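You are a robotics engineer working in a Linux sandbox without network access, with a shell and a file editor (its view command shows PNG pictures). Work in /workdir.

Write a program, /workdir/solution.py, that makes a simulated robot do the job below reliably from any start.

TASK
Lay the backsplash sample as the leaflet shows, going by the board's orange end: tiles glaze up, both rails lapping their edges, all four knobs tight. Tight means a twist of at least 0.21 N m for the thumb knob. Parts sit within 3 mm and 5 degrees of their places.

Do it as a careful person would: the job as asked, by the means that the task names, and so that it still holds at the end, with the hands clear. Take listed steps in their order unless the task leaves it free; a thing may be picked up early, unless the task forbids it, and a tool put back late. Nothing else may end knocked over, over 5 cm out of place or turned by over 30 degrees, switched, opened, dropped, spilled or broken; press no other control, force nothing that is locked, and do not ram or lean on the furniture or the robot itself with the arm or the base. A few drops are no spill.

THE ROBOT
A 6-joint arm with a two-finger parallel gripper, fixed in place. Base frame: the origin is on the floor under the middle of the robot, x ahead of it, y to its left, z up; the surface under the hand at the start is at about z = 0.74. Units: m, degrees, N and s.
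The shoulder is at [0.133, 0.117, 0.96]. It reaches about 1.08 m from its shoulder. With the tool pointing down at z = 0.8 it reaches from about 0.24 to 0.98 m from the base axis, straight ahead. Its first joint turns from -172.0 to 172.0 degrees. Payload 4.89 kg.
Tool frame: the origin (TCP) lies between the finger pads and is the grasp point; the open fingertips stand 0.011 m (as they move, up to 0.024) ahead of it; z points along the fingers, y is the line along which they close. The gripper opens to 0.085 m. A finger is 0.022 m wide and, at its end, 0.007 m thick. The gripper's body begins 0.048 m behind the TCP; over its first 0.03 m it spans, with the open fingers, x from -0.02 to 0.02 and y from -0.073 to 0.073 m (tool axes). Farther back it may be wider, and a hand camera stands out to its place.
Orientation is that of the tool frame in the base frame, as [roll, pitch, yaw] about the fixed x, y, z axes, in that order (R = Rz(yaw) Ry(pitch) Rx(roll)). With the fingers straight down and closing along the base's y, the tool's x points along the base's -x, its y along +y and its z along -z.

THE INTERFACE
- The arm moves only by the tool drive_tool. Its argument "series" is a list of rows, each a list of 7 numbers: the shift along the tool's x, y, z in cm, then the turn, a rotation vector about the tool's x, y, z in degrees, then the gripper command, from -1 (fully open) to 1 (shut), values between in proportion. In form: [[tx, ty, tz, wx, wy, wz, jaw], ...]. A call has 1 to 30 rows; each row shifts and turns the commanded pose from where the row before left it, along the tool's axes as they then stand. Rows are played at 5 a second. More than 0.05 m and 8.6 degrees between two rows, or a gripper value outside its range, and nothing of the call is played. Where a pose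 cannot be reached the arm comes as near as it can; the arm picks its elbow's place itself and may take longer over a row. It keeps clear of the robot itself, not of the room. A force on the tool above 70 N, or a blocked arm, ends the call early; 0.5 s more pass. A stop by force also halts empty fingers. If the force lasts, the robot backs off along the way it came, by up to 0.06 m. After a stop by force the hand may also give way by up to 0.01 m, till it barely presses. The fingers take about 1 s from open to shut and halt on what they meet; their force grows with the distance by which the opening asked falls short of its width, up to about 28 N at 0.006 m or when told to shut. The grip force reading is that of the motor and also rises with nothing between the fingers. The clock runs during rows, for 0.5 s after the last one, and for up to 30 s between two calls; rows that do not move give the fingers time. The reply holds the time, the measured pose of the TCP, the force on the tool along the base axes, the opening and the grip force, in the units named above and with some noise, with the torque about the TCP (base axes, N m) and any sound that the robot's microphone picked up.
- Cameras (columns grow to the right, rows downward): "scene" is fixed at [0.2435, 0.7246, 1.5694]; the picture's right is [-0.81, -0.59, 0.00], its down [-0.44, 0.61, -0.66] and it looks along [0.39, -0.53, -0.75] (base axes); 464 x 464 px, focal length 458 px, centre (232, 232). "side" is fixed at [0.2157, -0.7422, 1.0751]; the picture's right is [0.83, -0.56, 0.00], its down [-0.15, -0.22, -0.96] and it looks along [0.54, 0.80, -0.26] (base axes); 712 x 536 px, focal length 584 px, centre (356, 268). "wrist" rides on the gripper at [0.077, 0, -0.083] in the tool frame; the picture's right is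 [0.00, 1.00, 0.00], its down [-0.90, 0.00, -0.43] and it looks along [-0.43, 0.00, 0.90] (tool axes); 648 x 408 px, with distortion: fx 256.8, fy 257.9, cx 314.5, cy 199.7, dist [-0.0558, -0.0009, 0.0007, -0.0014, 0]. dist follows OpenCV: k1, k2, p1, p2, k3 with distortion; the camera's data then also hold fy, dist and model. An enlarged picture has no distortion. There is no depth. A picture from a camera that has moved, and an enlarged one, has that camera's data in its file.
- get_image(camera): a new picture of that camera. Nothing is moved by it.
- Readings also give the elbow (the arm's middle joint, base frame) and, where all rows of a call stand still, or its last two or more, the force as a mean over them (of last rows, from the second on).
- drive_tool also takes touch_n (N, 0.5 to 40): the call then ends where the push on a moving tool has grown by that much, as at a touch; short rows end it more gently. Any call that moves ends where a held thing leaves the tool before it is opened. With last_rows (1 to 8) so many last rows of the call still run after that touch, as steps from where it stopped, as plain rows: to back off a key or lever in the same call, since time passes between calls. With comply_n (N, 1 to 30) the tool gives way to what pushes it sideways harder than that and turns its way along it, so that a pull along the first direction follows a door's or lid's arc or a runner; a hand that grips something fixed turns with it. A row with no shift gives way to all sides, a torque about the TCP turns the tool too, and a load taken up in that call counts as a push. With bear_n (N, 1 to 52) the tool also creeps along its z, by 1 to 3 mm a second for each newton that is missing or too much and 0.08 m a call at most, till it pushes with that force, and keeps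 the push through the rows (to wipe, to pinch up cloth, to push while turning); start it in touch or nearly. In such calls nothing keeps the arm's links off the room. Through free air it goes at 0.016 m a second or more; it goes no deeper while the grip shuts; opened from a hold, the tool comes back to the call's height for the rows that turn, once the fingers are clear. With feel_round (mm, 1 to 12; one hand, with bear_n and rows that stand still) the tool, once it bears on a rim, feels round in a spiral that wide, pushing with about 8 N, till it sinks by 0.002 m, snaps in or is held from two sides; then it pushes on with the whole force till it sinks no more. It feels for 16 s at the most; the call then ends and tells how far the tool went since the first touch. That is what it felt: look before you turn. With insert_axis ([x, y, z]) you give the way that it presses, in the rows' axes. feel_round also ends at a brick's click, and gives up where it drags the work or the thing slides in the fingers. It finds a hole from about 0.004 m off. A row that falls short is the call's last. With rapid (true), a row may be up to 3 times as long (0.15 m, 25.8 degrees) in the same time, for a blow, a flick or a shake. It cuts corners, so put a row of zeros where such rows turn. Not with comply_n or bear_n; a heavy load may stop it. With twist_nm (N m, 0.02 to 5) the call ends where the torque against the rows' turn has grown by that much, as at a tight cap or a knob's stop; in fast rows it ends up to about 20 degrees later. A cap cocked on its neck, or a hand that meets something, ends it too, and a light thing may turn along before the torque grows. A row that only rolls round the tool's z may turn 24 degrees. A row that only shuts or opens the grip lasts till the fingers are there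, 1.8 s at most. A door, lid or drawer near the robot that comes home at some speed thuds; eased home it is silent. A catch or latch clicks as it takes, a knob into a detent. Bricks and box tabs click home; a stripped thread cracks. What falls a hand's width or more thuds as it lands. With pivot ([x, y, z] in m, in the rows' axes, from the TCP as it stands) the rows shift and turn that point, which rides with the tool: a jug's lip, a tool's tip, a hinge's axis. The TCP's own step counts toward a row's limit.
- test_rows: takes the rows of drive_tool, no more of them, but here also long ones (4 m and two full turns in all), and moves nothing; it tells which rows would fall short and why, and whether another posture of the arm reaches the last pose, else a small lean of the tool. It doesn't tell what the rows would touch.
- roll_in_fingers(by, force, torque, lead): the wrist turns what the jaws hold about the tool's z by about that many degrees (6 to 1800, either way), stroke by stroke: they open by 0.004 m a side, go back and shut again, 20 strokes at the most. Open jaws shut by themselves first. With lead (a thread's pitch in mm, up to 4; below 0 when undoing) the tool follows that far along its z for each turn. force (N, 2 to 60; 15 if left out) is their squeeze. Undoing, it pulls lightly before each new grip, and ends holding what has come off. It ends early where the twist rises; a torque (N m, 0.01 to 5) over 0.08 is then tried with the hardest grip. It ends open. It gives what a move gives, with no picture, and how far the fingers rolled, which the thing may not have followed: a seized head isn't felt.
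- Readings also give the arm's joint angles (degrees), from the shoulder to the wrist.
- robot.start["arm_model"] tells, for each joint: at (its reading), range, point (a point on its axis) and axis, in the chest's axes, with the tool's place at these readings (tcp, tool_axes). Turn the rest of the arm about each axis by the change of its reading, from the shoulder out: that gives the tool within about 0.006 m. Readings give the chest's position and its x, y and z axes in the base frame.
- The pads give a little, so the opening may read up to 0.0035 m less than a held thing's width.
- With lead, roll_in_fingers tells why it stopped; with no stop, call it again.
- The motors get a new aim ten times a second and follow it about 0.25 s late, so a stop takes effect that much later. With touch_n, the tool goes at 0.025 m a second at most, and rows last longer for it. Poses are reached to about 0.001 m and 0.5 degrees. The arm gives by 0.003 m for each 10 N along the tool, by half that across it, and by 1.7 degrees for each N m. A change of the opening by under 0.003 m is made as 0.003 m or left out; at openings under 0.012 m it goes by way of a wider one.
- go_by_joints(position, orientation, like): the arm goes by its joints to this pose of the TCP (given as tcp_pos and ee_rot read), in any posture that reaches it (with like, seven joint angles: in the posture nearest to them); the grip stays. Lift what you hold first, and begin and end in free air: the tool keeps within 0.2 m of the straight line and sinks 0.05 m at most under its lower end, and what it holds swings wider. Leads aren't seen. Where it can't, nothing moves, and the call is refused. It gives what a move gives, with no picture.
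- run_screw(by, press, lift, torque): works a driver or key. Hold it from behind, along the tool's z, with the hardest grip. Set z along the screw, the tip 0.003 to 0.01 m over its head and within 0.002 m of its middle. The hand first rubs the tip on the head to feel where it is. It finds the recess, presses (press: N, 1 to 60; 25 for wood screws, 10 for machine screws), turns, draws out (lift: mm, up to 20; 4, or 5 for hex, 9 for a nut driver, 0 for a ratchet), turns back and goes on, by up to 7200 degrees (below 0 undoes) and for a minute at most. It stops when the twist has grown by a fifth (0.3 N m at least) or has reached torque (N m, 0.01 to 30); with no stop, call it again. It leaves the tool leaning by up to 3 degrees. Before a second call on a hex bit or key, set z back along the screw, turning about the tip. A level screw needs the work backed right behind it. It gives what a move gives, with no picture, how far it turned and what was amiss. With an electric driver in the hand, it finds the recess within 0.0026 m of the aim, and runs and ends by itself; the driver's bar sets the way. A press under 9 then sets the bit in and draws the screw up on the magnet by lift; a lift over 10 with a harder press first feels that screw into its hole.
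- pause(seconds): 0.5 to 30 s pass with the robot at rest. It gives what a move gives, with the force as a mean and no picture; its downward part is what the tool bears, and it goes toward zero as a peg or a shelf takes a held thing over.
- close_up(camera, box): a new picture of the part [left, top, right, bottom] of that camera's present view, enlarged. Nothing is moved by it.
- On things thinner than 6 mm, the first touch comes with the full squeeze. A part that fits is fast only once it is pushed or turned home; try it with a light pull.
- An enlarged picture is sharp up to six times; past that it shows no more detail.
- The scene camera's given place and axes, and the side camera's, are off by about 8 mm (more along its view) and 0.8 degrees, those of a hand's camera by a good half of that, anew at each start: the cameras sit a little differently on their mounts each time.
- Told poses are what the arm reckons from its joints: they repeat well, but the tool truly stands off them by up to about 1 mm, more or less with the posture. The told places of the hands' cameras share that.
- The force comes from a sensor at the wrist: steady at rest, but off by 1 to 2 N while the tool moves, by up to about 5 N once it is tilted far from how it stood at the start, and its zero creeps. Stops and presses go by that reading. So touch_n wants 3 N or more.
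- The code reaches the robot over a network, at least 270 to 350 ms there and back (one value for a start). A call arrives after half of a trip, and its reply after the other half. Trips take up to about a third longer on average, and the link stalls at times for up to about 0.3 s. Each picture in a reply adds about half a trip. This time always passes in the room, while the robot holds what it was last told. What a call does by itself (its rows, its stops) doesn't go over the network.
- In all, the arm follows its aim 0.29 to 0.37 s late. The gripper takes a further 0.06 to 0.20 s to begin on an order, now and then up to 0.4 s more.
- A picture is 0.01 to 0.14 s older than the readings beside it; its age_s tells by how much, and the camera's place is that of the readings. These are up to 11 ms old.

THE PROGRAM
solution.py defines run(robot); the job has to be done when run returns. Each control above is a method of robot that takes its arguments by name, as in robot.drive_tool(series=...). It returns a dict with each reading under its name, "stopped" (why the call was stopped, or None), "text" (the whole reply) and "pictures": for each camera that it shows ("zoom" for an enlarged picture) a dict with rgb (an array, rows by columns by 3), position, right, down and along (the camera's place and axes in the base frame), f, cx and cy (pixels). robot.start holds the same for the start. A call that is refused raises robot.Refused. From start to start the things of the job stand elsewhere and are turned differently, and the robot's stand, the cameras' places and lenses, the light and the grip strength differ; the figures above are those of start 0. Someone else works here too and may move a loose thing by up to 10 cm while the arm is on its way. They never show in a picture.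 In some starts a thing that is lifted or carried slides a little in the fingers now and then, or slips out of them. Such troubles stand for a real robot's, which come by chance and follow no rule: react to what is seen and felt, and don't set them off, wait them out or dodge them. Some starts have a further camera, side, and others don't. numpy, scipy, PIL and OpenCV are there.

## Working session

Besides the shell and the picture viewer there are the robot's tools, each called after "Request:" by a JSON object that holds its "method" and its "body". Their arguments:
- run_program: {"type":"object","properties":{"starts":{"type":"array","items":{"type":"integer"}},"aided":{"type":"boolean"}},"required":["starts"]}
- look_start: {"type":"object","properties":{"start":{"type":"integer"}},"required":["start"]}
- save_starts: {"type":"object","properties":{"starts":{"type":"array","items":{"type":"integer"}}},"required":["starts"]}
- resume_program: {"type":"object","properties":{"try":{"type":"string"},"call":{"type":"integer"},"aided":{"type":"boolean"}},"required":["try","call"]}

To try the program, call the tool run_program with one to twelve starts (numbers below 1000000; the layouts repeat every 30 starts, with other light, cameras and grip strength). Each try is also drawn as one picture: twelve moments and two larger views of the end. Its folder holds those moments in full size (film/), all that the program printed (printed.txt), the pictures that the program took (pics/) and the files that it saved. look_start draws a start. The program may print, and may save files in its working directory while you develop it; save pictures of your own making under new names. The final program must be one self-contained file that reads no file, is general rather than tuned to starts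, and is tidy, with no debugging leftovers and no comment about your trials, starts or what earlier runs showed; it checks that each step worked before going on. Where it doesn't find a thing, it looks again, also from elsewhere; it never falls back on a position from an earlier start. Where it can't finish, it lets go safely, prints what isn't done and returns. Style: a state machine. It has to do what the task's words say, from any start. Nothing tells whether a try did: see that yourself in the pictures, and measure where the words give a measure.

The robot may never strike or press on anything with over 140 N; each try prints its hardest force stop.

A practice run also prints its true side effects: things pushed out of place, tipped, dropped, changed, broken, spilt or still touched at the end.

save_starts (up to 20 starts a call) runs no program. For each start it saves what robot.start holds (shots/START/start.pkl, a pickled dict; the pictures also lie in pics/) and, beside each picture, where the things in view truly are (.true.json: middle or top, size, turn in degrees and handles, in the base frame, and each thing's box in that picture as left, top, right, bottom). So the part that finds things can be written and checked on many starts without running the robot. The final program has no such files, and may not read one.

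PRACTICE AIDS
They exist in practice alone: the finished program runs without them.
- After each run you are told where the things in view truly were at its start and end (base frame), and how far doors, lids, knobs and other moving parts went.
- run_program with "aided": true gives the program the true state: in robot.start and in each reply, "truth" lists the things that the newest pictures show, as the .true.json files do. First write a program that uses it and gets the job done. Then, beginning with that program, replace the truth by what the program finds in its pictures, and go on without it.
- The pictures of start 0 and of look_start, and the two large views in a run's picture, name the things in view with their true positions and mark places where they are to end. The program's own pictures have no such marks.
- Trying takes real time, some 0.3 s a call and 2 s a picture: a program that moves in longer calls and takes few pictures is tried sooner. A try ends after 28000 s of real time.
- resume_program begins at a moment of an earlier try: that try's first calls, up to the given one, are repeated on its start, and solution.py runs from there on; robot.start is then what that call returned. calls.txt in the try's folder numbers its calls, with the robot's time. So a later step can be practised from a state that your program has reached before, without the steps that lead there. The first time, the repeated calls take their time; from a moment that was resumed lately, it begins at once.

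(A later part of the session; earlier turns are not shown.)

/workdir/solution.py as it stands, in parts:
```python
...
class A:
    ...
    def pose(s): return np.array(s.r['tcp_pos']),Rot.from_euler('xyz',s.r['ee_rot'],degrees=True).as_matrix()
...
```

View /tmp/m.png

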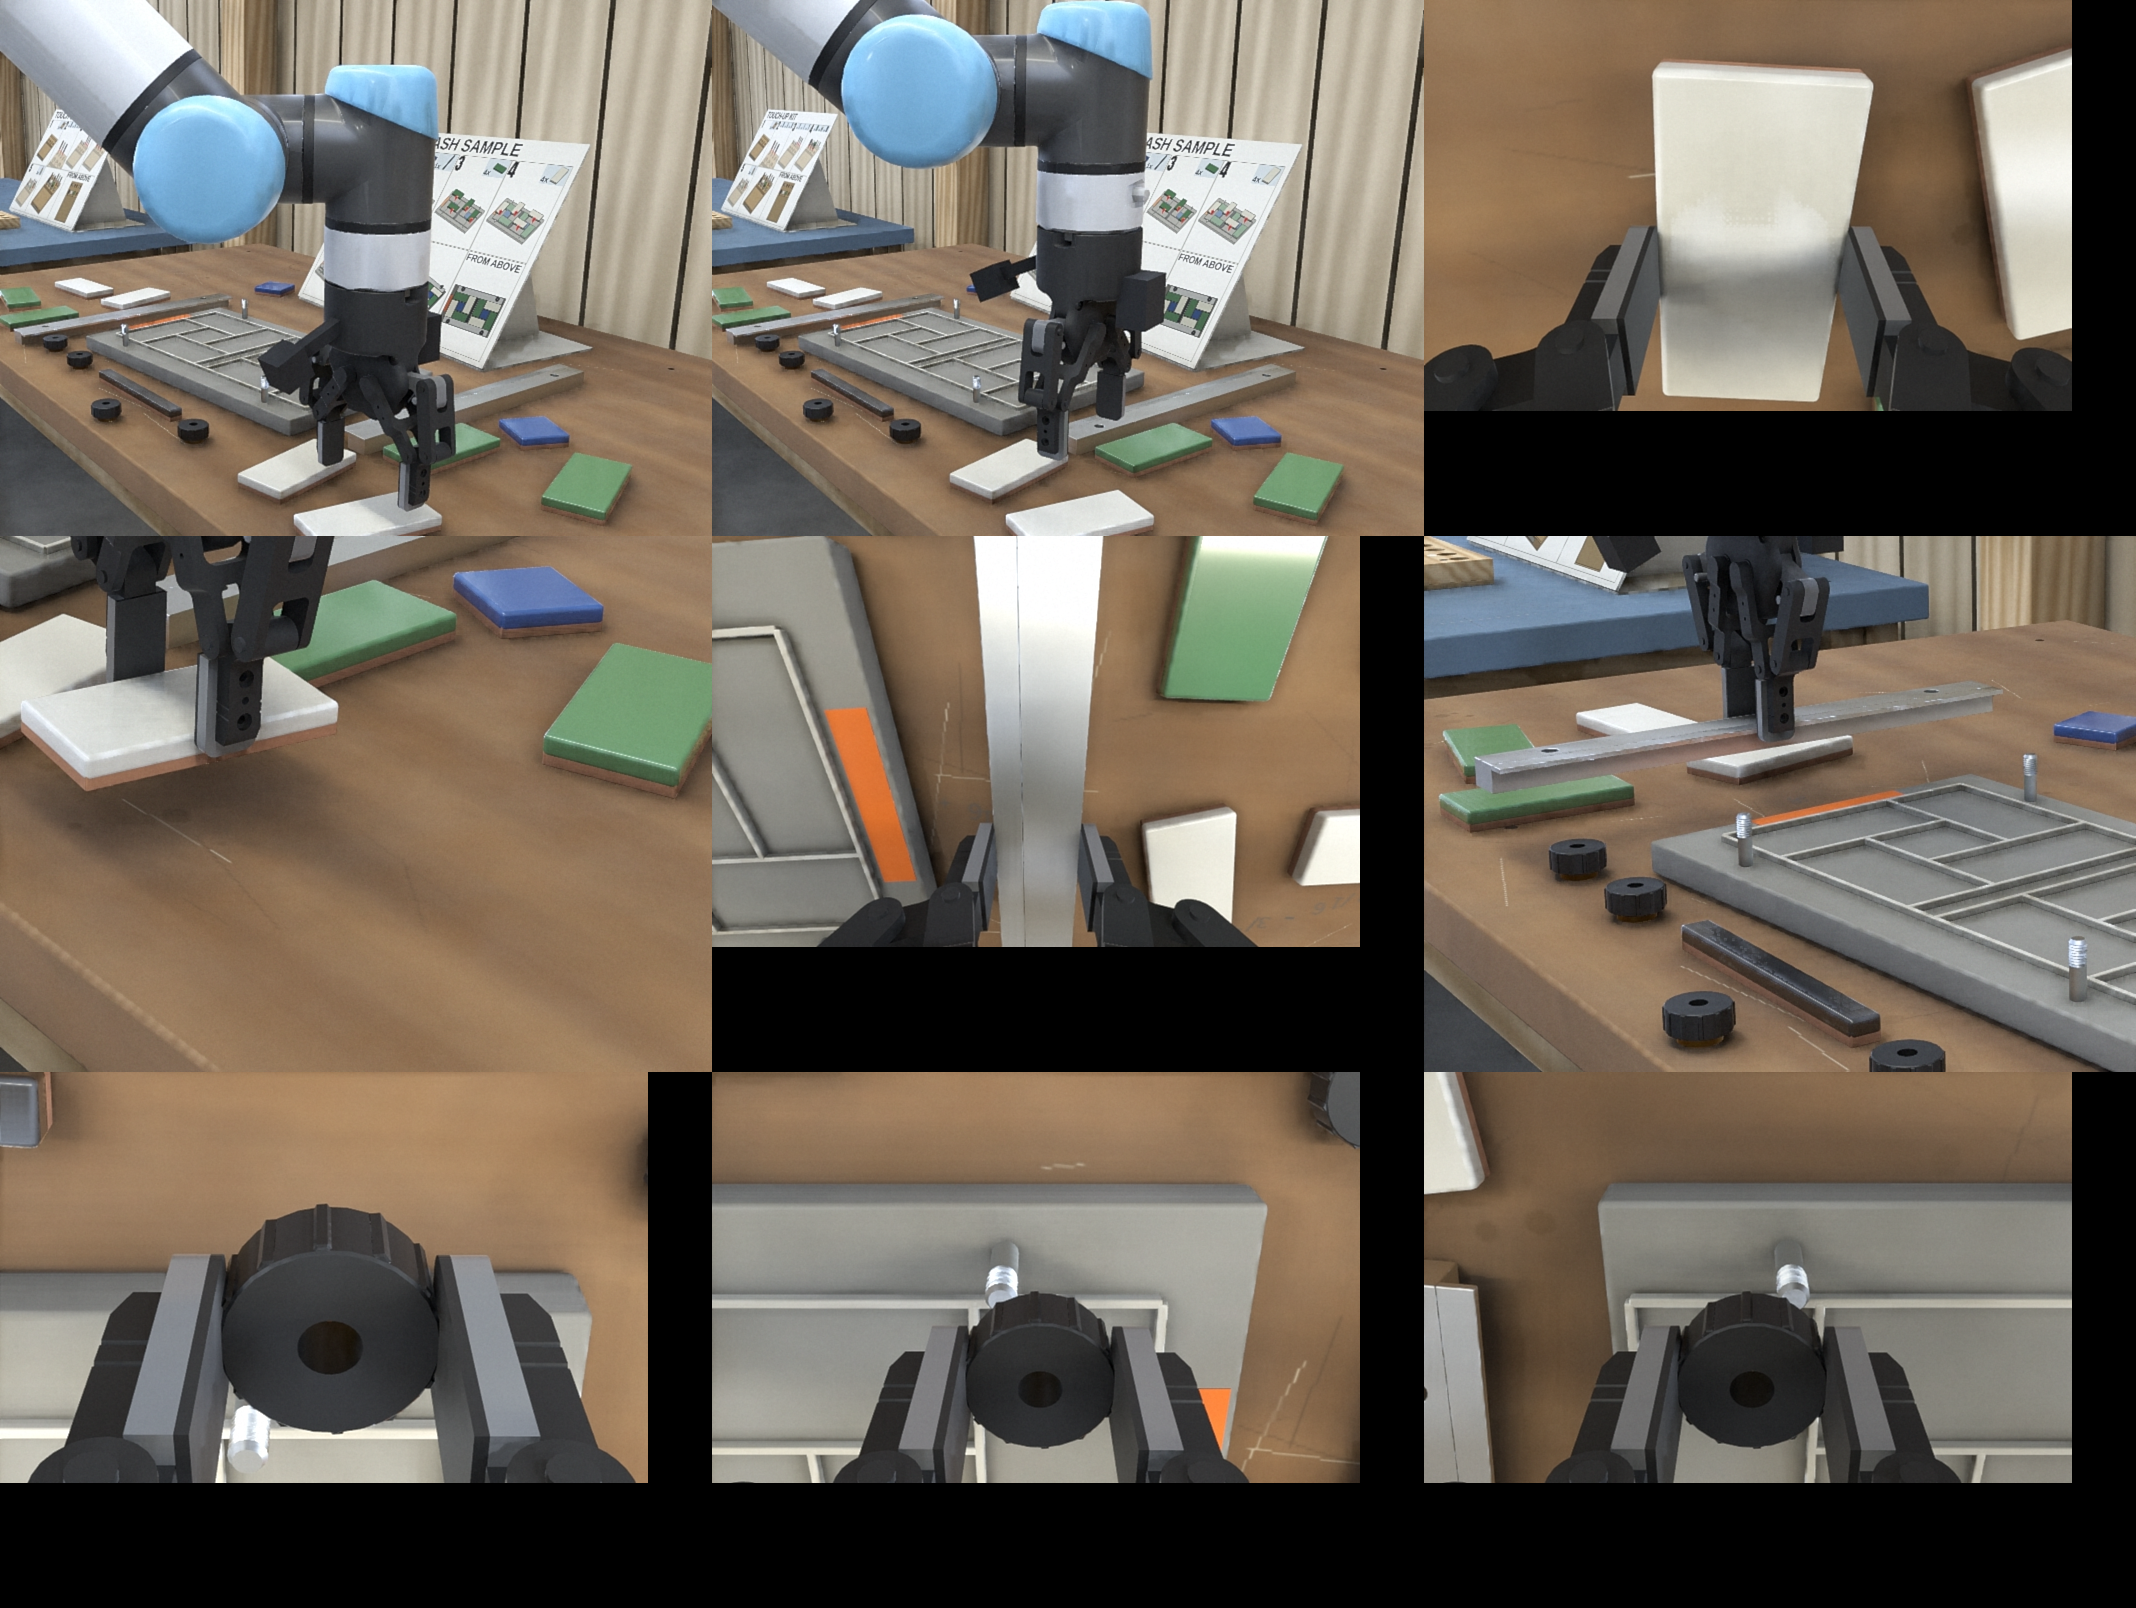

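```bash
cd /workdir && cat > dev/p1_arm.py <<'E'
import numpy as np, cv2
from scipy.spatial.transform import Rotation
DOWN = np.diag([-1.0, 1.0, -1.0])
def turn(v): return Rotation.from_rotvec(v, degrees=True).as_matrix()
def turn_of(m): return Rotation.from_matrix(m).as_rotvec(degrees=True)
def about_z(a): return turn([0, 0, a])
class Pose:
    def __init__(s,p,yaw=0.,tilt=(0.,0.)):
        s.p=np.array(p,float); s.yaw=float(yaw); s.tilt=np.array(tilt,float)
        s.R=turn([*s.tilt,0])@about_z(yaw)@DOWN
class Arm:
    def __init__(s,robot):
        s.robot=robot; s.reading=robot.start; s.opening=.085
        s.aim_p,s.aim_R=s.measured(); s.pose=Pose(s.aim_p,0)
    def measured(s):
        return np.array(s.reading['tcp_pos']),Rotation.from_euler('xyz',s.reading['ee_rot'],degrees=True).as_matrix()
    def move(s,g,step=.04,still=1):
        a=s.pose
        n=int(max(1,np.ceil(np.linalg.norm(g.p-a.p)/step),np.ceil((abs(g.yaw-a.yaw)+np.linalg.norm(g.tilt-a.tilt))/8)))
        rows=[]; jaw=float(np.clip(1-s.opening/.0425,-1,1))
        for t in np.arange(1,n+1)/n:
            w=Pose(a.p+t*(g.p-a.p),a.yaw+t*(g.yaw-a.yaw),a.tilt+t*(g.tilt-a.tilt))
            rows.append([*map(float,100*s.aim_R.T@(w.p-s.aim_p)),*map(float,turn_of(s.aim_R.T@w.R)),jaw]); s.aim_p,s.aim_R=w.p,w.R
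        rows+=[[0]*6+[jaw]]*still
        for i in range(0,len(rows),30):
            s.reading=s.robot.drive_tool(series=rows[i:i+30])
            if s.reading['stopped']: print('STOP',s.reading['stopped']); break
        s.pose=g; p,R=s.measured()
        print(np.round((p-g.p)*1000,1),np.round(turn_of(R@g.R.T),2))
        k=1 if s.reading['stopped'] else .5
        s.aim_p=s.aim_p+k*(p-s.aim_p); s.aim_R=turn(k*turn_of(R@s.aim_R.T))@s.aim_R
import pickle
def run(robot):
    A=Arm(robot); shots=[]; things={}
    def note(r):
        for t in r.get('truth',[]): things[(t['name'],tuple(t['centre']))]=t
    note(robot.start)
    def shot(tag,box,info=None):
        r=robot.close_up(camera='wrist',box=box); note(r)
        shots.append(dict(tag=tag,pic=r['pictures']['zoom'],reading={k:v for k,v in A.reading.items() if k not in('pictures','truth')},truth=r.get('truth'),info=info))
    A.move(Pose([*A.pose.p[:2],1.11]))
    P=[(az,.56,1.13,0) for az in(-35,-8,20,47)]+[(az,.76,1.10,10) for az in(47,20,-8,-35)]
    for az,r,z,lean in P:
        d=about_z(az)[:,0]
        A.move(Pose([.06+r*d[0],r*d[1],z],az,-lean*about_z(az)[:2,1])); shot('survey',[0,0,648,408])
    b=[t for t in things.values() if 'board' in t['name']][0]; c=np.array(b['centre'][:2]); by=(b['yaw']+180)%180-90
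    A.move(Pose([c[0]-.15,c[1],1.05],by))
    for yaw,du,dv in((0,0,0),(90,-.03,.03),(-90,-.03,-.03)):
        A.move(Pose([c[0]+du-.02,c[1]+dv,.93],by+yaw)); shot('board',[108,0,540,272])
    seen={}
    for t in sorted(things.values(),key=lambda t:t['centre'][1]):
        n=t['name']; c=np.array(t['centre'][:2])
        if 'board' in n or np.hypot(c[0]-.06,c[1])>.89 or seen.get(n,0)>=(2 if 'rail' in n or 'knob' in n else 1): continue
        seen[n]=seen.get(n,0)+1
        yaw=(t['yaw']+(90 if t['size'][1]>t['size'][0] else 0)+90)%180-90
        if 'knob' in n: yaw=0
        if 'blue' in n: yaw=(yaw+45)%90-45
        if 'blue' in n and c[0]>b['centre'][0]+.1: continue
        d=about_z(yaw)[:2,0]
        A.move(Pose([b['centre'][0]-.05,(c[1]+A.pose.p[1])/2,.9],0))
        if 'rail' in n:
            for o in(-.11,.02):
                q=c+o*d; q[0]-=max(0,np.hypot(q[0]-.06,q[1])-.88)
                A.move(Pose([*q,.89],yaw)); shot('part',[108,0,540,272] if o<0 else [108,60,540,332],t)
        else:
            A.move(Pose([*c,.86],yaw)); shot('part',[108,20,540,292],t)
    pickle.dump(dict(shots=shots,things=list(things.values())),open('data.pkl','wb'))
E
cp dev/p1_arm.py solution.py
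```

```text
(no output)
```

Request:
{"method": "run_program", "body": {"starts": [31,33,35,36,42,52,56,57], "aided": true}}

```text
start 31: the program ran to its end; ended at 90 s after 49 calls; force stops 0; side effects: none; picture: runs/010_start31/film.png
truly, at the start (base frame, m): tile sample board middle [0.813, 0.053, 0.764], turned -86.0 degrees; black liner tile middle [0.618, 0.025, 0.746], turned 151.0 degrees; blue square tile middle [0.996, 0.395, 0.746], turned 96.0 degrees; green long tile middle [0.66, 0.406, 0.746], turned -44.0 degrees; green long tile middle [0.735, 0.553, 0.746], turned 148.0 degrees; white long tile middle [0.788, 0.387, 0.746], turned 5.0 degrees; white long tile middle [0.808, 0.459, 0.746], turned -1.0 degrees; blue square tile middle [0.987, -0.186, 0.746], turned -97.0 degrees; white long tile middle [0.678, -0.302, 0.746], turned -98.0 degrees; white long tile middle [0.652, -0.436, 0.746], turned 83.0 degrees; green long tile middle [0.799, -0.272, 0.746], turned 1.0 degrees; green long tile middle [0.825, -0.379, 0.746], turned 115.0 degrees; edge rail middle [0.789, 0.3, 0.748], turned 2.0 degrees; edge rail middle [0.746, -0.205, 0.748], turned 1.0 degrees; thumb knob middle [0.606, 0.225, 0.748], turned -105.0 degrees; thumb knob middle [0.582, 0.173, 0.748], turned -105.0 degrees
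truly, at the end (base frame, m): tile sample board middle [0.813, 0.053, 0.764], turned -86.0 degrees; black liner tile middle [0.618, 0.025, 0.746], turned 151.0 degrees; blue square tile middle [0.996, 0.395, 0.746], turned 96.0 degrees; green long tile middle [0.66, 0.406, 0.746], turned -44.0 degrees; green long tile middle [0.735, 0.553, 0.746], turned 148.0 degrees; white long tile middle [0.788, 0.387, 0.746], turned 5.0 degrees; white long tile middle [0.808, 0.459, 0.746], turned -1.0 degrees; blue square tile middle [0.987, -0.186, 0.746], turned -97.0 degrees; white long tile middle [0.678, -0.302, 0.746], turned -98.0 degrees; white long tile middle [0.652, -0.436, 0.746], turned 83.0 degrees; green long tile middle [0.799, -0.272, 0.746], turned 1.0 degrees; green long tile middle [0.825, -0.379, 0.746], turned 115.0 degrees; edge rail middle [0.789, 0.3, 0.748], turned 2.0 degrees; edge rail middle [0.746, -0.205, 0.748], turned 1.0 degrees; thumb knob middle [0.606, 0.225, 0.748], turned -105.0 degrees; thumb knob middle [0.582, 0.173, 0.748], turned -105.0 degrees
[-0.5  0.2 -0.2] [ 0.  -0.1  0. ]
[ 0.1 -0.1  0.8] [ 0.25  0.19 -0.  ]
[0.4 0.5 0.2] [-0.21 -0.07  0.1 ]
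[ 0.1  0.2 -0.2] [-0.06 -0.13 -0.3 ]
[-1.5 -0.2  0.1] [-0.08  0.21  0.3 ]
[-0.4 -0.1 -0.2] [0.  0.  0.1]
[-0.1 -0.9  0.2] [0.31 0.01 0.25]
[-1.2 -0.4  0.4] [-0.21 -0.07 -0.23]
[-0.7  0.2 -0.3] [-0.  0. -0.]
[ 0.3 -0.1  0.8] [ 0.1   0.01 -0.2 ]
[-0.5  0.4  0.3] [ 0.1   0.01 -0.3 ]
[0.2 0.3 0.5] [-0.01  0.1   0.2 ]
[ 0.  -0.2  0. ] [-0.09 -0.21 -0.2 ]
[ 0.4 -0.1  0.3] [ 0.2  0.2 -0.1]
[ 1.1 -0.9  0.6] [ 0.09 -0.11  0.1 ]
[-0.1  0.6  0.3] [-0.3 -0.   0.2]
[0.2 0.3 0.5] [-0.05 -0.13  0.  ]
[-0.3 -0.3  0.2] [-0.  -0.1 -0.2]
[-0.3  0.1 -0.1] [0.1 0.1 0.1]
[ 0.5  0.1 -0.1] [-0.1  0.1  0.1]
[-0.2  0.3  0. ] [-0.1 -0.   0.1]
[-0.5 -0.3 -0.3] [ 0.04 -0.14 -0.2 ]
[-0.3  0.3  0. ] [-0.   0.1  0.2]
[-0.1  0.8 -0.4] [ 0.1 -0.  -0.1]
[ 0.5 -0.2  0.1] [ 0.1  0.1 -0.1]
[0.4 0.1 0.3] [ 0.1 -0.  -0.1]
[-0.5  0.4  0. ] [ 0.1  0.1 -0.1]
[ 0.   0.1 -0.4] [ 0.01 -0.3   0.2 ]
[-0.5 -0.4 -0.1] [-0.31  0.29  0.2 ]

start 33: the program ran to its end; ended at 86 s after 49 calls; force stops 0; side effects: none; picture: runs/010_start33/film.png
truly, at the start (base frame, m): tile sample board middle [0.699, 0.086, 0.764], turned 89.0 degrees; black liner tile middle [0.534, 0.157, 0.746], turned -20.0 degrees; blue square tile middle [0.955, 0.463, 0.746], turned 83.0 degrees; green long tile middle [0.523, 0.462, 0.746], turned -12.0 degrees; green long tile middle [0.569, 0.583, 0.746], turned 124.0 degrees; white long tile middle [0.682, 0.426, 0.746], turned 11.0 degrees; white long tile middle [0.704, 0.561, 0.746], turned 38.0 degrees; blue square tile middle [0.838, -0.275, 0.746], turned 145.0 degrees; white long tile middle [0.556, -0.254, 0.746], turned 8.0 degrees; white long tile middle [0.524, -0.41, 0.746], turned 79.0 degrees; green long tile middle [0.688, -0.263, 0.746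], turned 24.0 degrees; green long tile middle [0.673, -0.392, 0.746], turned -176.0 degrees; edge rail middle [0.644, 0.352, 0.748], turned -178.0 degrees; edge rail middle [0.706, -0.15, 0.748], turned -1.0 degrees; thumb knob middle [0.544, 0.279, 0.748], turned -168.0 degrees; thumb knob middle [0.46, 0.214, 0.748], turned 122.0 degrees
truly, at the end (base frame, m): tile sample board middle [0.699, 0.086, 0.764], turned 89.0 degrees; black liner tile middle [0.534, 0.157, 0.746], turned -20.0 degrees; blue square tile middle [0.955, 0.463, 0.746], turned 83.0 degrees; green long tile middle [0.523, 0.462, 0.746], turned -12.0 degrees; green long tile middle [0.569, 0.583, 0.746], turned 124.0 degrees; white long tile middle [0.682, 0.426, 0.746], turned 11.0 degrees; white long tile middle [0.704, 0.561, 0.746], turned 38.0 degrees; blue square tile middle [0.838, -0.275, 0.746], turned 145.0 degrees; white long tile middle [0.556, -0.254, 0.746], turned 8.0 degrees; white long tile middle [0.524, -0.41, 0.746], turned 79.0 degrees; green long tile middle [0.688, -0.263, 0.746], turned 24.0 degrees; green long tile middle [0.673, -0.392, 0.746], turned -176.0 degrees; edge rail middle [0.644, 0.352, 0.748], turned -178.0 degrees; edge rail middle [0.706, -0.15, 0.748], turned -1.0 degrees; thumb knob middle [0.544, 0.279, 0.748], turned -168.0 degrees; thumb knob middle [0.46, 0.214, 0.748], turned 122.0 degrees
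[0.1 0.3 0.5] [ 0.  -0.  -0.1]
[-0.1 -0.4 -0.5] [ 0.16 -0.11  0.1 ]
[-0.1  0.4 -0.3] [-0.3   0.04  0.  ]
[-0.5  0.3  0.3] [-0.07  0.19  0.  ]
[-0.3 -0.1  0.5] [ 0.08 -0.21  0.1 ]
[-0.5  0.2 -0.5] [-0.01  0.28  0.03]
[-0.1 -0.6 -0.3] [ 0.29 -0.21  0.24]
[-1.  -0.9  0.4] [ 0.01  0.1  -0.1 ]
[-1.4 -0.2  0.8] [-0.09 -0.3  -0.28]
[-0.9  1.2  0.8] [0.  0.1 0. ]
[-0.3  1.   0.1] [0.  0.1 0. ]
[-0.2  0.2 -0.1] [-0.  -0.1 -0.1]
[ 0.1 -0.3 -0.1] [-0.  -0.1 -0.1]
[-0.4  0.2  0.1] [ 0.1  0.1 -0. ]
[ 0.3 -0.4  0.1] [ 0.14  0.18 -0.1 ]
[-0.1  0.8  0.1] [-0.1 -0.1 -0.1]
[-0.4 -0.1 -0.2] [-0.09 -0.11  0.1 ]
[0.3 0.6 0.4] [ 0.1 -0.2  0.3]
[ 0.4 -0.  -0.2] [-0.1  0.2  0.1]
[-0.1 -0.4  0.4] [0.  0.1 0. ]
[0.3 0.1 0.3] [-0.1 -0.1 -0.4]
[0.4 0.4 0.3] [0.01 0.32 0.1 ]
[-0.1 -0.3 -0.1] [-0.2  0.  -0.1]
[ 0.4 -0.3  0. ] [ 0.3 -0.1 -0.1]
[ 0.  -0.1  0.2] [-0.1  0.  -0.1]
[-0.1  0.3 -0.1] [-0.2 -0.1 -0.1]
[-0.4  0.2  0.1] [0.3 0.1 0.4]
[ 0.  -0.1 -0.1] [-0.09 -0.2  -0.  ]
[ 0.1 -0.4  0.2] [-0.1 -0.1 -0.1]

start 35: the program ran to its end; ended at 91 s after 49 calls; force stops 0; side effects: none; picture: runs/010_start35/film.png
truly, at the start (base frame, m): tile sample board middle [0.855, 0.054, 0.764], turned -92.0 degrees; black liner tile middle [0.673, 0.001, 0.746], turned -19.0 degrees; blue square tile middle [1.0, 0.398, 0.746], turned 12.0 degrees; green long tile middle [0.693, 0.409, 0.746], turned 159.0 degrees; green long tile middle [0.738, 0.509, 0.746], turned -12.0 degrees; white long tile middle [0.896, 0.387, 0.746], turned 11.0 degrees; white long tile middle [0.92, 0.505, 0.746], turned 67.0 degrees; blue square tile middle [0.98, -0.323, 0.746], turned -7.0 degrees; white long tile middle [0.711, -0.275, 0.746], turned -16.0 degrees; white long tile middle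 [0.707, -0.456, 0.746], turned 121.0 degrees; green long tile middle [0.895, -0.283, 0.746], turned -90.0 degrees; green long tile middle [0.873, -0.423, 0.746], turned 39.0 degrees; edge rail middle [0.805, 0.294, 0.748], turned 180.0 degrees; edge rail middle [0.805, -0.194, 0.748], turned 0.0 degrees; thumb knob middle [0.698, 0.201, 0.748], turned -106.0 degrees; thumb knob middle [0.609, 0.196, 0.748], turned -151.0 degrees
truly, at the end (base frame, m): tile sample board middle [0.855, 0.054, 0.764], turned -92.0 degrees; black liner tile middle [0.673, 0.001, 0.746], turned -19.0 degrees; blue square tile middle [1.0, 0.398, 0.746], turned 12.0 degrees; green long tile middle [0.693, 0.409, 0.746], turned 159.0 degrees; green long tile middle [0.738, 0.509, 0.746], turned -12.0 degrees; white long tile middle [0.896, 0.387, 0.746], turned 11.0 degrees; white long tile middle [0.92, 0.505, 0.746], turned 67.0 degrees; blue square tile middle [0.98, -0.323, 0.746], turned -7.0 degrees; white long tile middle [0.711, -0.275, 0.746], turned -16.0 degrees; white long tile middle [0.707, -0.456, 0.746], turned 121.0 degrees; green long tile middle [0.895, -0.283, 0.746], turned -90.0 degrees; green long tile middle [0.873, -0.423, 0.746], turned 39.0 degrees; edge rail middle [0.805, 0.294, 0.748], turned 180.0 degrees; edge rail middle [0.805, -0.194, 0.748], turned 0.0 degrees; thumb knob middle [0.698, 0.201, 0.748], turned -106.0 degrees; thumb knob middle [0.609, 0.196, 0.748], turned -151.0 degrees
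[0.1 0.  0.7] [0.  0.  0.1]
[-1.1  0.2 -0.8] [ 0.  -0.   0.1]
[ 0.5  0.  -0.4] [-0.01 -0.1  -0.3 ]
[-0.6  0.2  0.1] [ 0.06  0.13 -0.  ]
[-0.8 -0.5 -0.1] [-0.    0.14 -0.  ]
[-0.2  0.1 -0.5] [-0.13 -0.14 -0.03]
[0.5 0.1 0.4] [ 0.13 -0.06  0.12]
[ 0.1 -0.7 -0.6] [-0.01 -0.1  -0.1 ]
[-0.5 -0.3 -0.4] [0.01 0.36 0.07]
[0.9 0.8 0.4] [-0.1 -0.1 -0. ]
[0.4 0.  0.3] [ 0.09 -0.2   0.  ]
[ 0.6 -0.1  0.6] [ 0.3  -0.01 -0.1 ]
[ 0.4  0.3 -0.2] [ 0.11  0.2  -0.1 ]
[ 0.4 -0.2  0.8] [-0.2 -0.   0.1]
[0.1 0.2 0.7] [0.22 0.02 0.1 ]
[ 0.   0.5 -0.3] [-0.4 -0.1 -0. ]
[-0.5 -0.3  0.7] [ 0.2 -0.2  0.1]
[ 0.4  0.4 -0.3] [-0.1  0.1  0.1]
[-0.2  0.1  0.4] [-0.1 -0.   0. ]
[0.8 0.2 0.1] [-0.1  0.2  0. ]
[0.6 0.  0.1] [-0.1  0.1  0. ]
[0.4 0.1 0.3] [ 0.31 -0.32 -0.3 ]
[-0.2 -0.1 -0.4] [-0.1  0.1 -0.1]
[-0.5  0.  -0.2] [-0.1  0.1 -0.1]
[ 0.3 -0.3 -0.1] [ 0.   0.2 -0.1]
[ 0.1  0.  -0.3] [ 0.1 -0.1 -0.1]
[-0.3  0.3  0.2] [-0.   0.  -0.1]
[-0.  -0.5  0.1] [ 0.  -0.1  0.4]
[-0.2 -0.6 -0.1] [ 0.  -0.  -0.1]

start 36: the program ran to its end; ended at 94 s after 49 calls; force stops 0; side effects: none; picture: runs/010_start36/film.png
truly, at the start (base frame, m): tile sample board middle [0.86, 0.049, 0.764], turned -90.0 degrees; black liner tile middle [0.605, 0.078, 0.746], turned 3.0 degrees; blue square tile middle [0.977, 0.441, 0.746], turned 145.0 degrees; green long tile middle [0.64, 0.48, 0.746], turned -86.0 degrees; green long tile middle [0.734, 0.488, 0.746], turned -105.0 degrees; white long tile middle [0.783, 0.367, 0.746], turned 7.0 degrees; white long tile middle [0.95, 0.571, 0.746], turned -152.0 degrees; blue square tile middle [1.085, -0.259, 0.746], turned -3.0 degrees; white long tile middle [0.686, -0.313, 0.746], turned -2.0 degrees; white long tile middle [0.766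, -0.451, 0.746], turned 87.0 degrees; green long tile middle [0.848, -0.277, 0.746], turned -6.0 degrees; green long tile middle [0.862, -0.424, 0.746], turned -101.0 degrees; edge rail middle [0.8, 0.29, 0.748], turned -179.0 degrees; edge rail middle [0.819, -0.201, 0.748], turned -1.0 degrees; thumb knob middle [0.672, 0.204, 0.748], turned -100.0 degrees; thumb knob middle [0.62, 0.226, 0.748], turned -161.0 degrees
truly, at the end (base frame, m): tile sample board middle [0.86, 0.049, 0.764], turned -90.0 degrees; black liner tile middle [0.605, 0.078, 0.746], turned 3.0 degrees; blue square tile middle [0.977, 0.441, 0.746], turned 145.0 degrees; green long tile middle [0.64, 0.48, 0.746], turned -86.0 degrees; green long tile middle [0.734, 0.488, 0.746], turned -105.0 degrees; white long tile middle [0.783, 0.367, 0.746], turned 7.0 degrees; white long tile middle [0.95, 0.571, 0.746], turned -152.0 degrees; blue square tile middle [1.085, -0.259, 0.746], turned -3.0 degrees; white long tile middle [0.686, -0.313, 0.746], turned -2.0 degrees; white long tile middle [0.766, -0.451, 0.746], turned 87.0 degrees; green long tile middle [0.848, -0.277, 0.746], turned -6.0 degrees; green long tile middle [0.862, -0.424, 0.746], turned -101.0 degrees; edge rail middle [0.8, 0.29, 0.748], turned -179.0 degrees; edge rail middle [0.819, -0.201, 0.748], turned -1.0 degrees; thumb knob middle [0.672, 0.204, 0.748], turned -100.0 degrees; thumb knob middle [0.62, 0.226, 0.748], turned -161.0 degrees
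[-0.5 -0.1 -0.1] [ 0.1 -0.1  0. ]
[ 0.1  0.  -0.5] [0.01 0.36 0.1 ]
[ 0.2  0.6 -0.1] [-0.01 -0.1   0.  ]
[ 0.5  0.3 -0.6] [-0.09 -0.03 -0.1 ]
[-0.9 -0.2 -0.2] [-0.14 -0.15  0.2 ]
[-0.  -0.3  0.4] [0.14 0.   0.12]
[-0.2 -1.1 -0.4] [ 0.28  0.1  -0.15]
[-0.7 -0.3  0.4] [0.  0.  0.1]
[-1.1  0.5  0.5] [-0.03 -0.22 -0.08]
[0.6 0.5 0.2] [ 0.1  0.2 -0.1]
[ 0.4 -0.5 -0.2] [-0.1  0.  -0.2]
[-0.4 -0.5  0.2] [ 0.  -0.1  0.1]
[ 0.  -0.5  0.3] [ 0.   0.1 -0. ]
[-0.3  0.3 -0.2] [ 0.2 -0.  -0.2]
[-0.4  0.1  0.9] [0.11 0.09 0.  ]
[ 0.1  0.7 -0.3] [-0.3 -0.1 -0.1]
[-0.7 -0.6  0.6] [-0.2   0.02  0.2 ]
[0.3 0.  0.3] [ 0.2 -0.  -0. ]
[-0.1  0.5 -0.4] [-0.2  0.   0. ]
[ 0.3 -0.7  0.2] [ 0.3  -0.01  0.  ]
[ 0.3  1.2 -0.1] [-0.2  0.  -0.1]
[-0.3 -0.6  0. ] [-0.19 -0.21  0.2 ]
[ 0.3 -0.6 -0.3] [-0.1  0.1 -0.3]
[0.2 0.4 0. ] [-0.1 -0.   0.2]
[-0.3 -0.9  0. ] [0.3 0.  0.1]
[ 0.5  0.6 -0.5] [ 0.3 -0.1  0.2]
[ 0.2 -1.  -0.7] [-0.2  0.3 -0.4]
[ 0.5 -0.5  0.4] [-0.1 -0.1 -0.2]
[-0.3  0.1  0. ] [-0.1 -0.   0.3]

start 42: the program ran to its end; ended at 83 s after 49 calls; force stops 0; side effects: none; picture: runs/010_start42/film.png
truly, at the start (base frame, m): tile sample board middle [0.842, 0.005, 0.764], turned -87.0 degrees; black liner tile middle [0.691, -0.032, 0.746], turned 1.0 degrees; blue square tile middle [1.035, 0.383, 0.746], turned -87.0 degrees; green long tile middle [0.692, 0.379, 0.746], turned -8.0 degrees; green long tile middle [0.683, 0.511, 0.746], turned 14.0 degrees; white long tile middle [0.871, 0.365, 0.746], turned 11.0 degrees; white long tile middle [0.924, 0.501, 0.746], turned -135.0 degrees; blue square tile middle [0.923, -0.404, 0.746], turned 30.0 degrees; white long tile middle [0.675, -0.328, 0.746], turned 2.0 degrees; white long tile middle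 [0.647, -0.442, 0.746], turned -11.0 degrees; green long tile middle [0.829, -0.323, 0.746], turned 3.0 degrees; green long tile middle [0.813, -0.421, 0.746], turned 22.0 degrees; edge rail middle [0.807, 0.254, 0.748], turned -178.0 degrees; edge rail middle [0.782, -0.25, 0.748], turned -4.0 degrees; thumb knob middle [0.682, 0.17, 0.748], turned 113.0 degrees; thumb knob middle [0.656, 0.094, 0.748], turned -90.0 degrees
truly, at the end (base frame, m): tile sample board middle [0.842, 0.005, 0.764], turned -87.0 degrees; black liner tile middle [0.691, -0.032, 0.746], turned 1.0 degrees; blue square tile middle [1.035, 0.383, 0.746], turned -87.0 degrees; green long tile middle [0.692, 0.379, 0.746], turned -8.0 degrees; green long tile middle [0.683, 0.511, 0.746], turned 14.0 degrees; white long tile middle [0.871, 0.365, 0.746], turned 11.0 degrees; white long tile middle [0.924, 0.501, 0.746], turned -135.0 degrees; blue square tile middle [0.923, -0.404, 0.746], turned 30.0 degrees; white long tile middle [0.675, -0.328, 0.746], turned 2.0 degrees; white long tile middle [0.647, -0.442, 0.746], turned -11.0 degrees; green long tile middle [0.829, -0.323, 0.746], turned 3.0 degrees; green long tile middle [0.813, -0.421, 0.746], turned 22.0 degrees; edge rail middle [0.807, 0.254, 0.748], turned -178.0 degrees; edge rail middle [0.782, -0.25, 0.748], turned -4.0 degrees; thumb knob middle [0.682, 0.17, 0.748], turned 113.0 degrees; thumb knob middle [0.656, 0.094, 0.748], turned -90.0 degrees
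[-0.3 -0.3  0.5] [0.  0.  0.1]
[ 0.2 -0.3 -0.5] [ 0.17  0.25 -0.1 ]
[ 0.3  0.3 -0.6] [-0.33 -0.16 -0.1 ]
[-0.2  0.3  0. ] [ 0.03 -0.09  0.1 ]
[ 0.2  0.  -0.4] [ 0.07 -0.07  0.  ]
[0.4 0.2 0. ] [-0.21  0.06 -0.02]
[ 0.5 -0.2 -0.3] [ 0.35 -0.09  0.05]
[-0.6 -0.6  0.1] [-0.17  0.23  0.07]
[-1.1 -0.4 -0.4] [ 0.22 -0.03  0.03]
[ 0.6  0.7 -0.7] [-0.   0.1 -0.3]
[ 0.7 -0.1  0.1] [0.  0.  0.2]
[ 0.5  0.1 -0.8] [ 0.1  -0.09 -0.2 ]
[ 0.2 -0.1  0.1] [-0.1   0.09 -0.3 ]
[ 0.5 -0.2  0.5] [-0.   0.1  0.2]
[ 0.  -0.1  0.3] [-0.02 -0.1  -0.2 ]
[0.4 0.5 0.2] [ 0.  -0.1  0.1]
[0.4 0.2 0.1] [ 0.04 -0.09  0.3 ]
[-0.2  0.8  0. ] [-0.1 -0.3  0.1]
[0.3 0.  0.3] [-0.19  0.11 -0.1 ]
[-0.1  0.1 -0.4] [-0.19  0.21  0.  ]
[ 0.5 -0.1  0.2] [0.1 0.1 0.1]
[0.1 0.5 1.3] [ 0.01 -0.3   0.  ]
[ 0.5 -0.4 -0.1] [-0.1  0.1 -0.2]
[0.4 0.  0.2] [-0.1  0.1 -0.3]
[-0.2  0.2  0.5] [ 0.2 -0.1  0.2]
[0.2 0.6 0.3] [ 0.3 -0.2  0.2]
[-0.1  0.2  0.2] [ 0.1  0.2 -0. ]
[ 0.   0.  -0.4] [0.  0.  0.1]
[ 0.2 -0.7 -0.4] [0.1 0.1 0.1]

start 52: the program ran to its end; ended at 89 s after 49 calls; force stops 0; side effects: none; picture: runs/010_start52/film.png
truly, at the start (base frame, m): tile sample board middle [0.878, 0.139, 0.764], turned -92.0 degrees; black liner tile middle [0.677, 0.163, 0.746], turned -1.0 degrees; blue square tile middle [0.962, 0.516, 0.746], turned -75.0 degrees; green long tile middle [0.679, 0.499, 0.746], turned -173.0 degrees; green long tile middle [0.685, 0.645, 0.746], turned -35.0 degrees; white long tile middle [0.829, 0.473, 0.746], turned 4.0 degrees; white long tile middle [0.816, 0.609, 0.746], turned 157.0 degrees; blue square tile middle [0.957, -0.184, 0.746], turned 120.0 degrees; white long tile middle [0.704, -0.205, 0.746], turned -170.0 degrees; white long tile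 middle [0.731, -0.373, 0.746], turned 165.0 degrees; green long tile middle [0.835, -0.164, 0.746], turned -1.0 degrees; green long tile middle [0.959, -0.293, 0.746], turned 87.0 degrees; edge rail middle [0.807, 0.399, 0.748], turned 178.0 degrees; edge rail middle [0.805, -0.094, 0.748], turned 0.0 degrees; thumb knob middle [0.641, 0.34, 0.748], turned -88.0 degrees; thumb knob middle [0.628, 0.253, 0.748], turned -126.0 degrees
truly, at the end (base frame, m): tile sample board middle [0.878, 0.139, 0.764], turned -92.0 degrees; black liner tile middle [0.677, 0.163, 0.746], turned -1.0 degrees; blue square tile middle [0.962, 0.516, 0.746], turned -75.0 degrees; green long tile middle [0.679, 0.499, 0.746], turned -173.0 degrees; green long tile middle [0.685, 0.645, 0.746], turned -35.0 degrees; white long tile middle [0.829, 0.473, 0.746], turned 4.0 degrees; white long tile middle [0.816, 0.609, 0.746], turned 157.0 degrees; blue square tile middle [0.957, -0.184, 0.746], turned 120.0 degrees; white long tile middle [0.704, -0.205, 0.746], turned -170.0 degrees; white long tile middle [0.731, -0.373, 0.746], turned 165.0 degrees; green long tile middle [0.835, -0.164, 0.746], turned -1.0 degrees; green long tile middle [0.959, -0.293, 0.746], turned 87.0 degrees; edge rail middle [0.807, 0.399, 0.748], turned 178.0 degrees; edge rail middle [0.805, -0.094, 0.748], turned 0.0 degrees; thumb knob middle [0.641, 0.34, 0.748], turned -88.0 degrees; thumb knob middle [0.628, 0.253, 0.748], turned -126.0 degrees
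[-0.5  0.1  0.3] [ 0.  -0.1  0.1]
[-0.4 -0.4 -0.8] [ 0.14  0.02 -0.1 ]
[-0.5  0.6 -0.3] [-0.07  0.21 -0.1 ]
[-0.3  0.1 -0.4] [-0.03 -0.22 -0.2 ]
[-0.9 -0.6 -0.5] [0.06 0.21 0.4 ]
[-0.3  0.1 -0.2] [-0.14 -0.   -0.02]
[-0.7 -0.7  0.4] [ 0.29 -0.21  0.14]
[-1.  -0.9  0.2] [0.31 0.06 0.05]
[-0.8  0.4  0.9] [-0.03 -0.22 -0.08]
[ 0.2  0.3 -1. ] [-0.3  -0.09 -0.2 ]
[ 0.1 -0.5 -1.3] [-0.09  0.4  -0.2 ]
[ 0.3  0.3 -0.2] [-0.1  0.1 -0. ]
[ 0.2 -0.5 -0.6] [ 0.09 -0.2  -0.1 ]
[-0.2 -0.4  0.1] [0.1 0.1 0.1]
[-0.3  0.2  0.2] [ 0.1  -0.03  0.1 ]
[ 0.6  0.6 -0.2] [-0.1  0.2 -0.1]
[ 0.1 -0.3  0.1] [-0.1 -0.1 -0.1]
[ 0.1  0.  -0.3] [-0.1 -0.1 -0. ]
[-0.3 -0.3 -0.3] [-0.1 -0.1 -0. ]
[-0.3  1.   0.1] [-0.1 -0.   0. ]
[ 0.4 -0.4  0.4] [-0.1 -0.1 -0. ]
[-0.5 -0.4  0.8] [-0.  -0.1 -0.1]
[ 0.2 -0.   0.2] [0.  0.4 0. ]
[-0.6 -0.4  0. ] [ 0.4 -0.2  0.1]
[-0.5 -0.2 -0.3] [-0.1 -0.   0.1]
[ 0.3 -0.1  0.6] [-0.1 -0.1  0.1]
[ 0.3 -0.   0.1] [-0.1 -0.   0.1]
[0.2 0.6 0.2] [ 0.11  0.2  -0.1 ]
[-0.6 -0.7 -0.1] [ 0.11  0.2  -0.1 ]

start 56: the program ran to its end; ended at 85 s after 49 calls; force stops 0; side effects: none; picture: runs/010_start56/film.png
truly, at the start (base frame, m): tile sample board middle [0.656, 0.115, 0.764], turned -91.0 degrees; black liner tile middle [0.493, 0.084, 0.746], turned -162.0 degrees; blue square tile middle [0.888, 0.422, 0.746], turned -8.0 degrees; green long tile middle [0.545, 0.44, 0.746], turned 126.0 degrees; green long tile middle [0.618, 0.57, 0.746], turned -156.0 degrees; white long tile middle [0.673, 0.442, 0.746], turned -5.0 degrees; white long tile middle [0.856, 0.531, 0.746], turned -177.0 degrees; blue square tile middle [0.799, -0.215, 0.746], turned 79.0 degrees; white long tile middle [0.521, -0.208, 0.746], turned 0.0 degrees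; white long tile middle [0.598, -0.342, 0.746], turned -6.0 degrees; green long tile middle [0.662, -0.232, 0.746], turned 8.0 degrees; green long tile middle [0.832, -0.334, 0.746], turned 166.0 degrees; edge rail middle [0.655, 0.345, 0.748], turned -180.0 degrees; edge rail middle [0.703, -0.13, 0.748], turned -2.0 degrees; thumb knob middle [0.487, 0.274, 0.748], turned -147.0 degrees; thumb knob middle [0.456, 0.215, 0.748], turned -11.0 degrees
truly, at the end (base frame, m): tile sample board middle [0.656, 0.115, 0.764], turned -91.0 degrees; black liner tile middle [0.493, 0.084, 0.746], turned -162.0 degrees; blue square tile middle [0.888, 0.422, 0.746], turned -8.0 degrees; green long tile middle [0.545, 0.44, 0.746], turned 126.0 degrees; green long tile middle [0.618, 0.57, 0.746], turned -156.0 degrees; white long tile middle [0.673, 0.442, 0.746], turned -5.0 degrees; white long tile middle [0.856, 0.531, 0.746], turned -177.0 degrees; blue square tile middle [0.799, -0.215, 0.746], turned 79.0 degrees; white long tile middle [0.521, -0.208, 0.746], turned 0.0 degrees; white long tile middle [0.598, -0.342, 0.746], turned -6.0 degrees; green long tile middle [0.662, -0.232, 0.746], turned 8.0 degrees; green long tile middle [0.832, -0.334, 0.746], turned 166.0 degrees; edge rail middle [0.655, 0.345, 0.748], turned -180.0 degrees; edge rail middle [0.703, -0.13, 0.748], turned -2.0 degrees; thumb knob middle [0.487, 0.274, 0.748], turned -147.0 degrees; thumb knob middle [0.456, 0.215, 0.748], turned -11.0 degrees
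[ 0.3 -0.3  0.7] [0.  0.  0.2]
[-1.  -0.9 -0.7] [ 0.16 -0.11  0.  ]
[ 0.1  0.5 -0.2] [-0.28  0.14  0.  ]
[ 0.7 -0.1  0. ] [ 0.15  0.16 -0.2 ]
[ 0.1  0.3 -0.4] [-0.07  0.07  0.  ]
[ 0.4 -0.2  0. ] [ 0.01 -0.14 -0.12]
[ 0.5 -0.3  0.2] [-0.09 -0.03  0.08]
[-0.1 -0.5 -0.5] [ 0.28 -0.14  0.05]
[-0.2  0.4 -0.1] [ 0.08 -0.06 -0.18]
[-0.8  0.3 -0.3] [ 0. -0.  0.]
[-0.2 -0.2 -0.3] [ 0. -0.  0.]
[ 0.3  0.1 -0.3] [ 0.1 -0.   0.1]
[-0.3  0.1  0.3] [-0.2  0.  -0. ]
[ 0.1 -0.8  0.1] [-0.2  0.1 -0.2]
[-0.7  0.2 -0.6] [-0.09  0.11  0.2 ]
[-0.3  0.1  0.4] [ 0.1 -0.2 -0.1]
[ 0.2  0.5 -0.5] [ 0.24  0.15 -0.1 ]
[ 0.  -0.4 -0.4] [-0.3 -0.2 -0. ]
[ 0.4 -0.4 -0.1] [ 0.   0.1 -0. ]
[ 0.1 -0.1 -0.1] [ 0.01  0.2  -0.  ]
[-0.3  0.  -0.4] [-0.1 -0.2 -0.1]
[ 0.7 -0.2  0.7] [ 0.13 -0.06  0.2 ]
[0.  0.1 0.2] [ 0.   0.1 -0.1]
[ 0.2 -0.1  0.2] [-0.1  0.  -0.2]
[ 0.3  0.  -0.1] [-0.1  0.1 -0.2]
[-0.5  0.2 -0.3] [-0.1 -0.   0.3]
[ 0.2 -0.4  0.5] [ 0.1 -0.1 -0.2]
[-0.1  0.1  0. ] [ 0.1 -0.2  0.3]
[-0.5 -0.4 -0.1] [ 0.  -0.  -0.2]

start 57: the program ran to its end; ended at 94 s after 49 calls; force stops 0; side effects: none; picture: runs/010_start57/film.png
truly, at the start (base frame, m): tile sample board middle [0.765, -0.006, 0.764], turned -95.0 degrees; black liner tile middle [0.561, 0.034, 0.746], turned -153.0 degrees; blue square tile middle [0.903, 0.399, 0.746], turned -138.0 degrees; green long tile middle [0.58, 0.35, 0.746], turned 169.0 degrees; green long tile middle [0.596, 0.486, 0.746], turned 86.0 degrees; white long tile middle [0.765, 0.331, 0.746], turned -11.0 degrees; white long tile middle [0.727, 0.51, 0.746], turned 28.0 degrees; blue square tile middle [0.989, -0.3, 0.746], turned 23.0 degrees; white long tile middle [0.578, -0.348, 0.746], turned 21.0 degrees; white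 long tile middle [0.659, -0.491, 0.746], turned 74.0 degrees; green long tile middle [0.709, -0.325, 0.746], turned 6.0 degrees; green long tile middle [0.811, -0.471, 0.746], turned -92.0 degrees; edge rail middle [0.778, 0.252, 0.748], turned 179.0 degrees; edge rail middle [0.73, -0.246, 0.748], turned -2.0 degrees; thumb knob middle [0.529, 0.193, 0.748], turned 48.0 degrees; thumb knob middle [0.599, 0.179, 0.748], turned -82.0 degrees
truly, at the end (base frame, m): tile sample board middle [0.765, -0.006, 0.764], turned -95.0 degrees; black liner tile middle [0.561, 0.034, 0.746], turned -153.0 degrees; blue square tile middle [0.903, 0.399, 0.746], turned -138.0 degrees; green long tile middle [0.58, 0.35, 0.746], turned 169.0 degrees; green long tile middle [0.596, 0.486, 0.746], turned 86.0 degrees; white long tile middle [0.765, 0.331, 0.746], turned -11.0 degrees; white long tile middle [0.727, 0.51, 0.746], turned 28.0 degrees; blue square tile middle [0.989, -0.3, 0.746], turned 23.0 degrees; white long tile middle [0.578, -0.348, 0.746], turned 21.0 degrees; white long tile middle [0.659, -0.491, 0.746], turned 74.0 degrees; green long tile middle [0.709, -0.325, 0.746], turned 6.0 degrees; green long tile middle [0.811, -0.471, 0.746], turned -92.0 degrees; edge rail middle [0.778, 0.252, 0.748], turned 179.0 degrees; edge rail middle [0.73, -0.246, 0.748], turned -2.0 degrees; thumb knob middle [0.529, 0.193, 0.748], turned 48.0 degrees; thumb knob middle [0.599, 0.179, 0.748], turned -82.0 degrees
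[ 0.4 -0.3  0.3] [-0.  -0.1 -0.1]
[ 0.1 -0.3  0. ] [-0.06 -0.08  0.  ]
[-0.2  0.6  0.3] [0.01 0.1  0.1 ]
[ 0.5 -0.2  0.1] [-0.07  0.19 -0.1 ]
[-0.3  0.5 -0.2] [ 0.07 -0.07  0.  ]
[-0.6 -0.4 -0.4] [-0. -0.  0.]
[0.8 0.2 0.1] [ 0.25 -0.12  0.14]
[-0.8 -0.4  1.2] [0. 0. 0.]
[-0.3  0.   1.5] [ 0.08 -0.06 -0.18]
[-0.9  0.4 -0.8] [-0.11 -0.09 -0.  ]
[-0.2  0.3 -0.3] [ 0.01  0.1  -0.  ]
[ 0.1  0.  -0.6] [-0.12 -0.19  0.1 ]
[ 0.2 -0.6  0. ] [ 0.1  -0.01  0.  ]
[-0.3 -0.4 -0.1] [ 0.1  0.3 -0.1]
[-1.1  0.2  0.2] [-0.03 -0.1  -0.3 ]
[-0.1  0.3  0.5] [-0.2  0.1  0. ]
[0.  0.3 0.8] [-0.09  0.2   0.1 ]
[-0.3  0.5 -0.4] [ 0.  -0.2  0. ]
[-0.4  0.4 -0.6] [-0.1  0.1  0.1]
[ 0.1 -0.3  0.1] [ 0.2  -0.01 -0.  ]
[-0.8 -0.3  0.6] [ 0.1 -0.1  0. ]
[-0.2 -0.5 -0.3] [-0.  0. -0.]
[ 0.  -0.1  0. ] [-0.2 -0.2  0.2]
[-0.4  0.1  0.7] [ 0.2 -0.1  0.1]
[-0.1  0.1 -0.6] [ 0.2 -0.1  0.1]
[0.2 0.3 0.9] [ 0.   0.3 -0.4]
[-0.1  0.4 -0.4] [-0.3  0.1  0.1]
[-0.4  0.4  0.3] [-0.2  0.   0.1]
[ 0.1 -0.6  0. ] [-0.  -0.1  0. ]
```

```bash
cd /workdir; python - <<'E'
import pickle,numpy as np,cv2
ims=[]
for s in (35,57):
    d=pickle.load(open(f'runs/010_start{s}/data.pkl','rb'))
    ims+=[x['pic']['rgb'] for x in d['shots'][:8]]
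    print([t['name'][:5] for t in d['things']])
print(ims[0].shape,{k:v for k,v in d['shots'][0]['pic'].items() if k!='rgb'})
M=np.vstack([np.hstack(ims[i*4:i*4+4]) for i in range(4)])
cv2.imwrite('/tmp/m.png',cv2.resize(M[...,::-1],None,fx=.77,fy=.77,interpolation=cv2.INTER_AREA))
E
```

```text
['tile ', 'black', 'blue ', 'green', 'green', 'white', 'white', 'blue ', 'white', 'white', 'green', 'green', 'edge ', 'edge ', 'thumb', 'thumb']
['tile ', 'black', 'blue ', 'green', 'green', 'white', 'white', 'blue ', 'white', 'white', 'green', 'green', 'edge ', 'edge ', 'thumb', 'thumb']
(411, 648, 3) {'position': array([ 0.4554, -0.277 ,  1.2131]), 'right': array([ 0.5734,  0.8193, -0.0022]), 'down': array([ 0.7391, -0.516 ,  0.433 ]), 'along': array([ 0.3536, -0.25  , -0.9014]), 'f': 193.6, 'cx': 298.2, 'cy': 200.6, 'age_s': 0.023}
```

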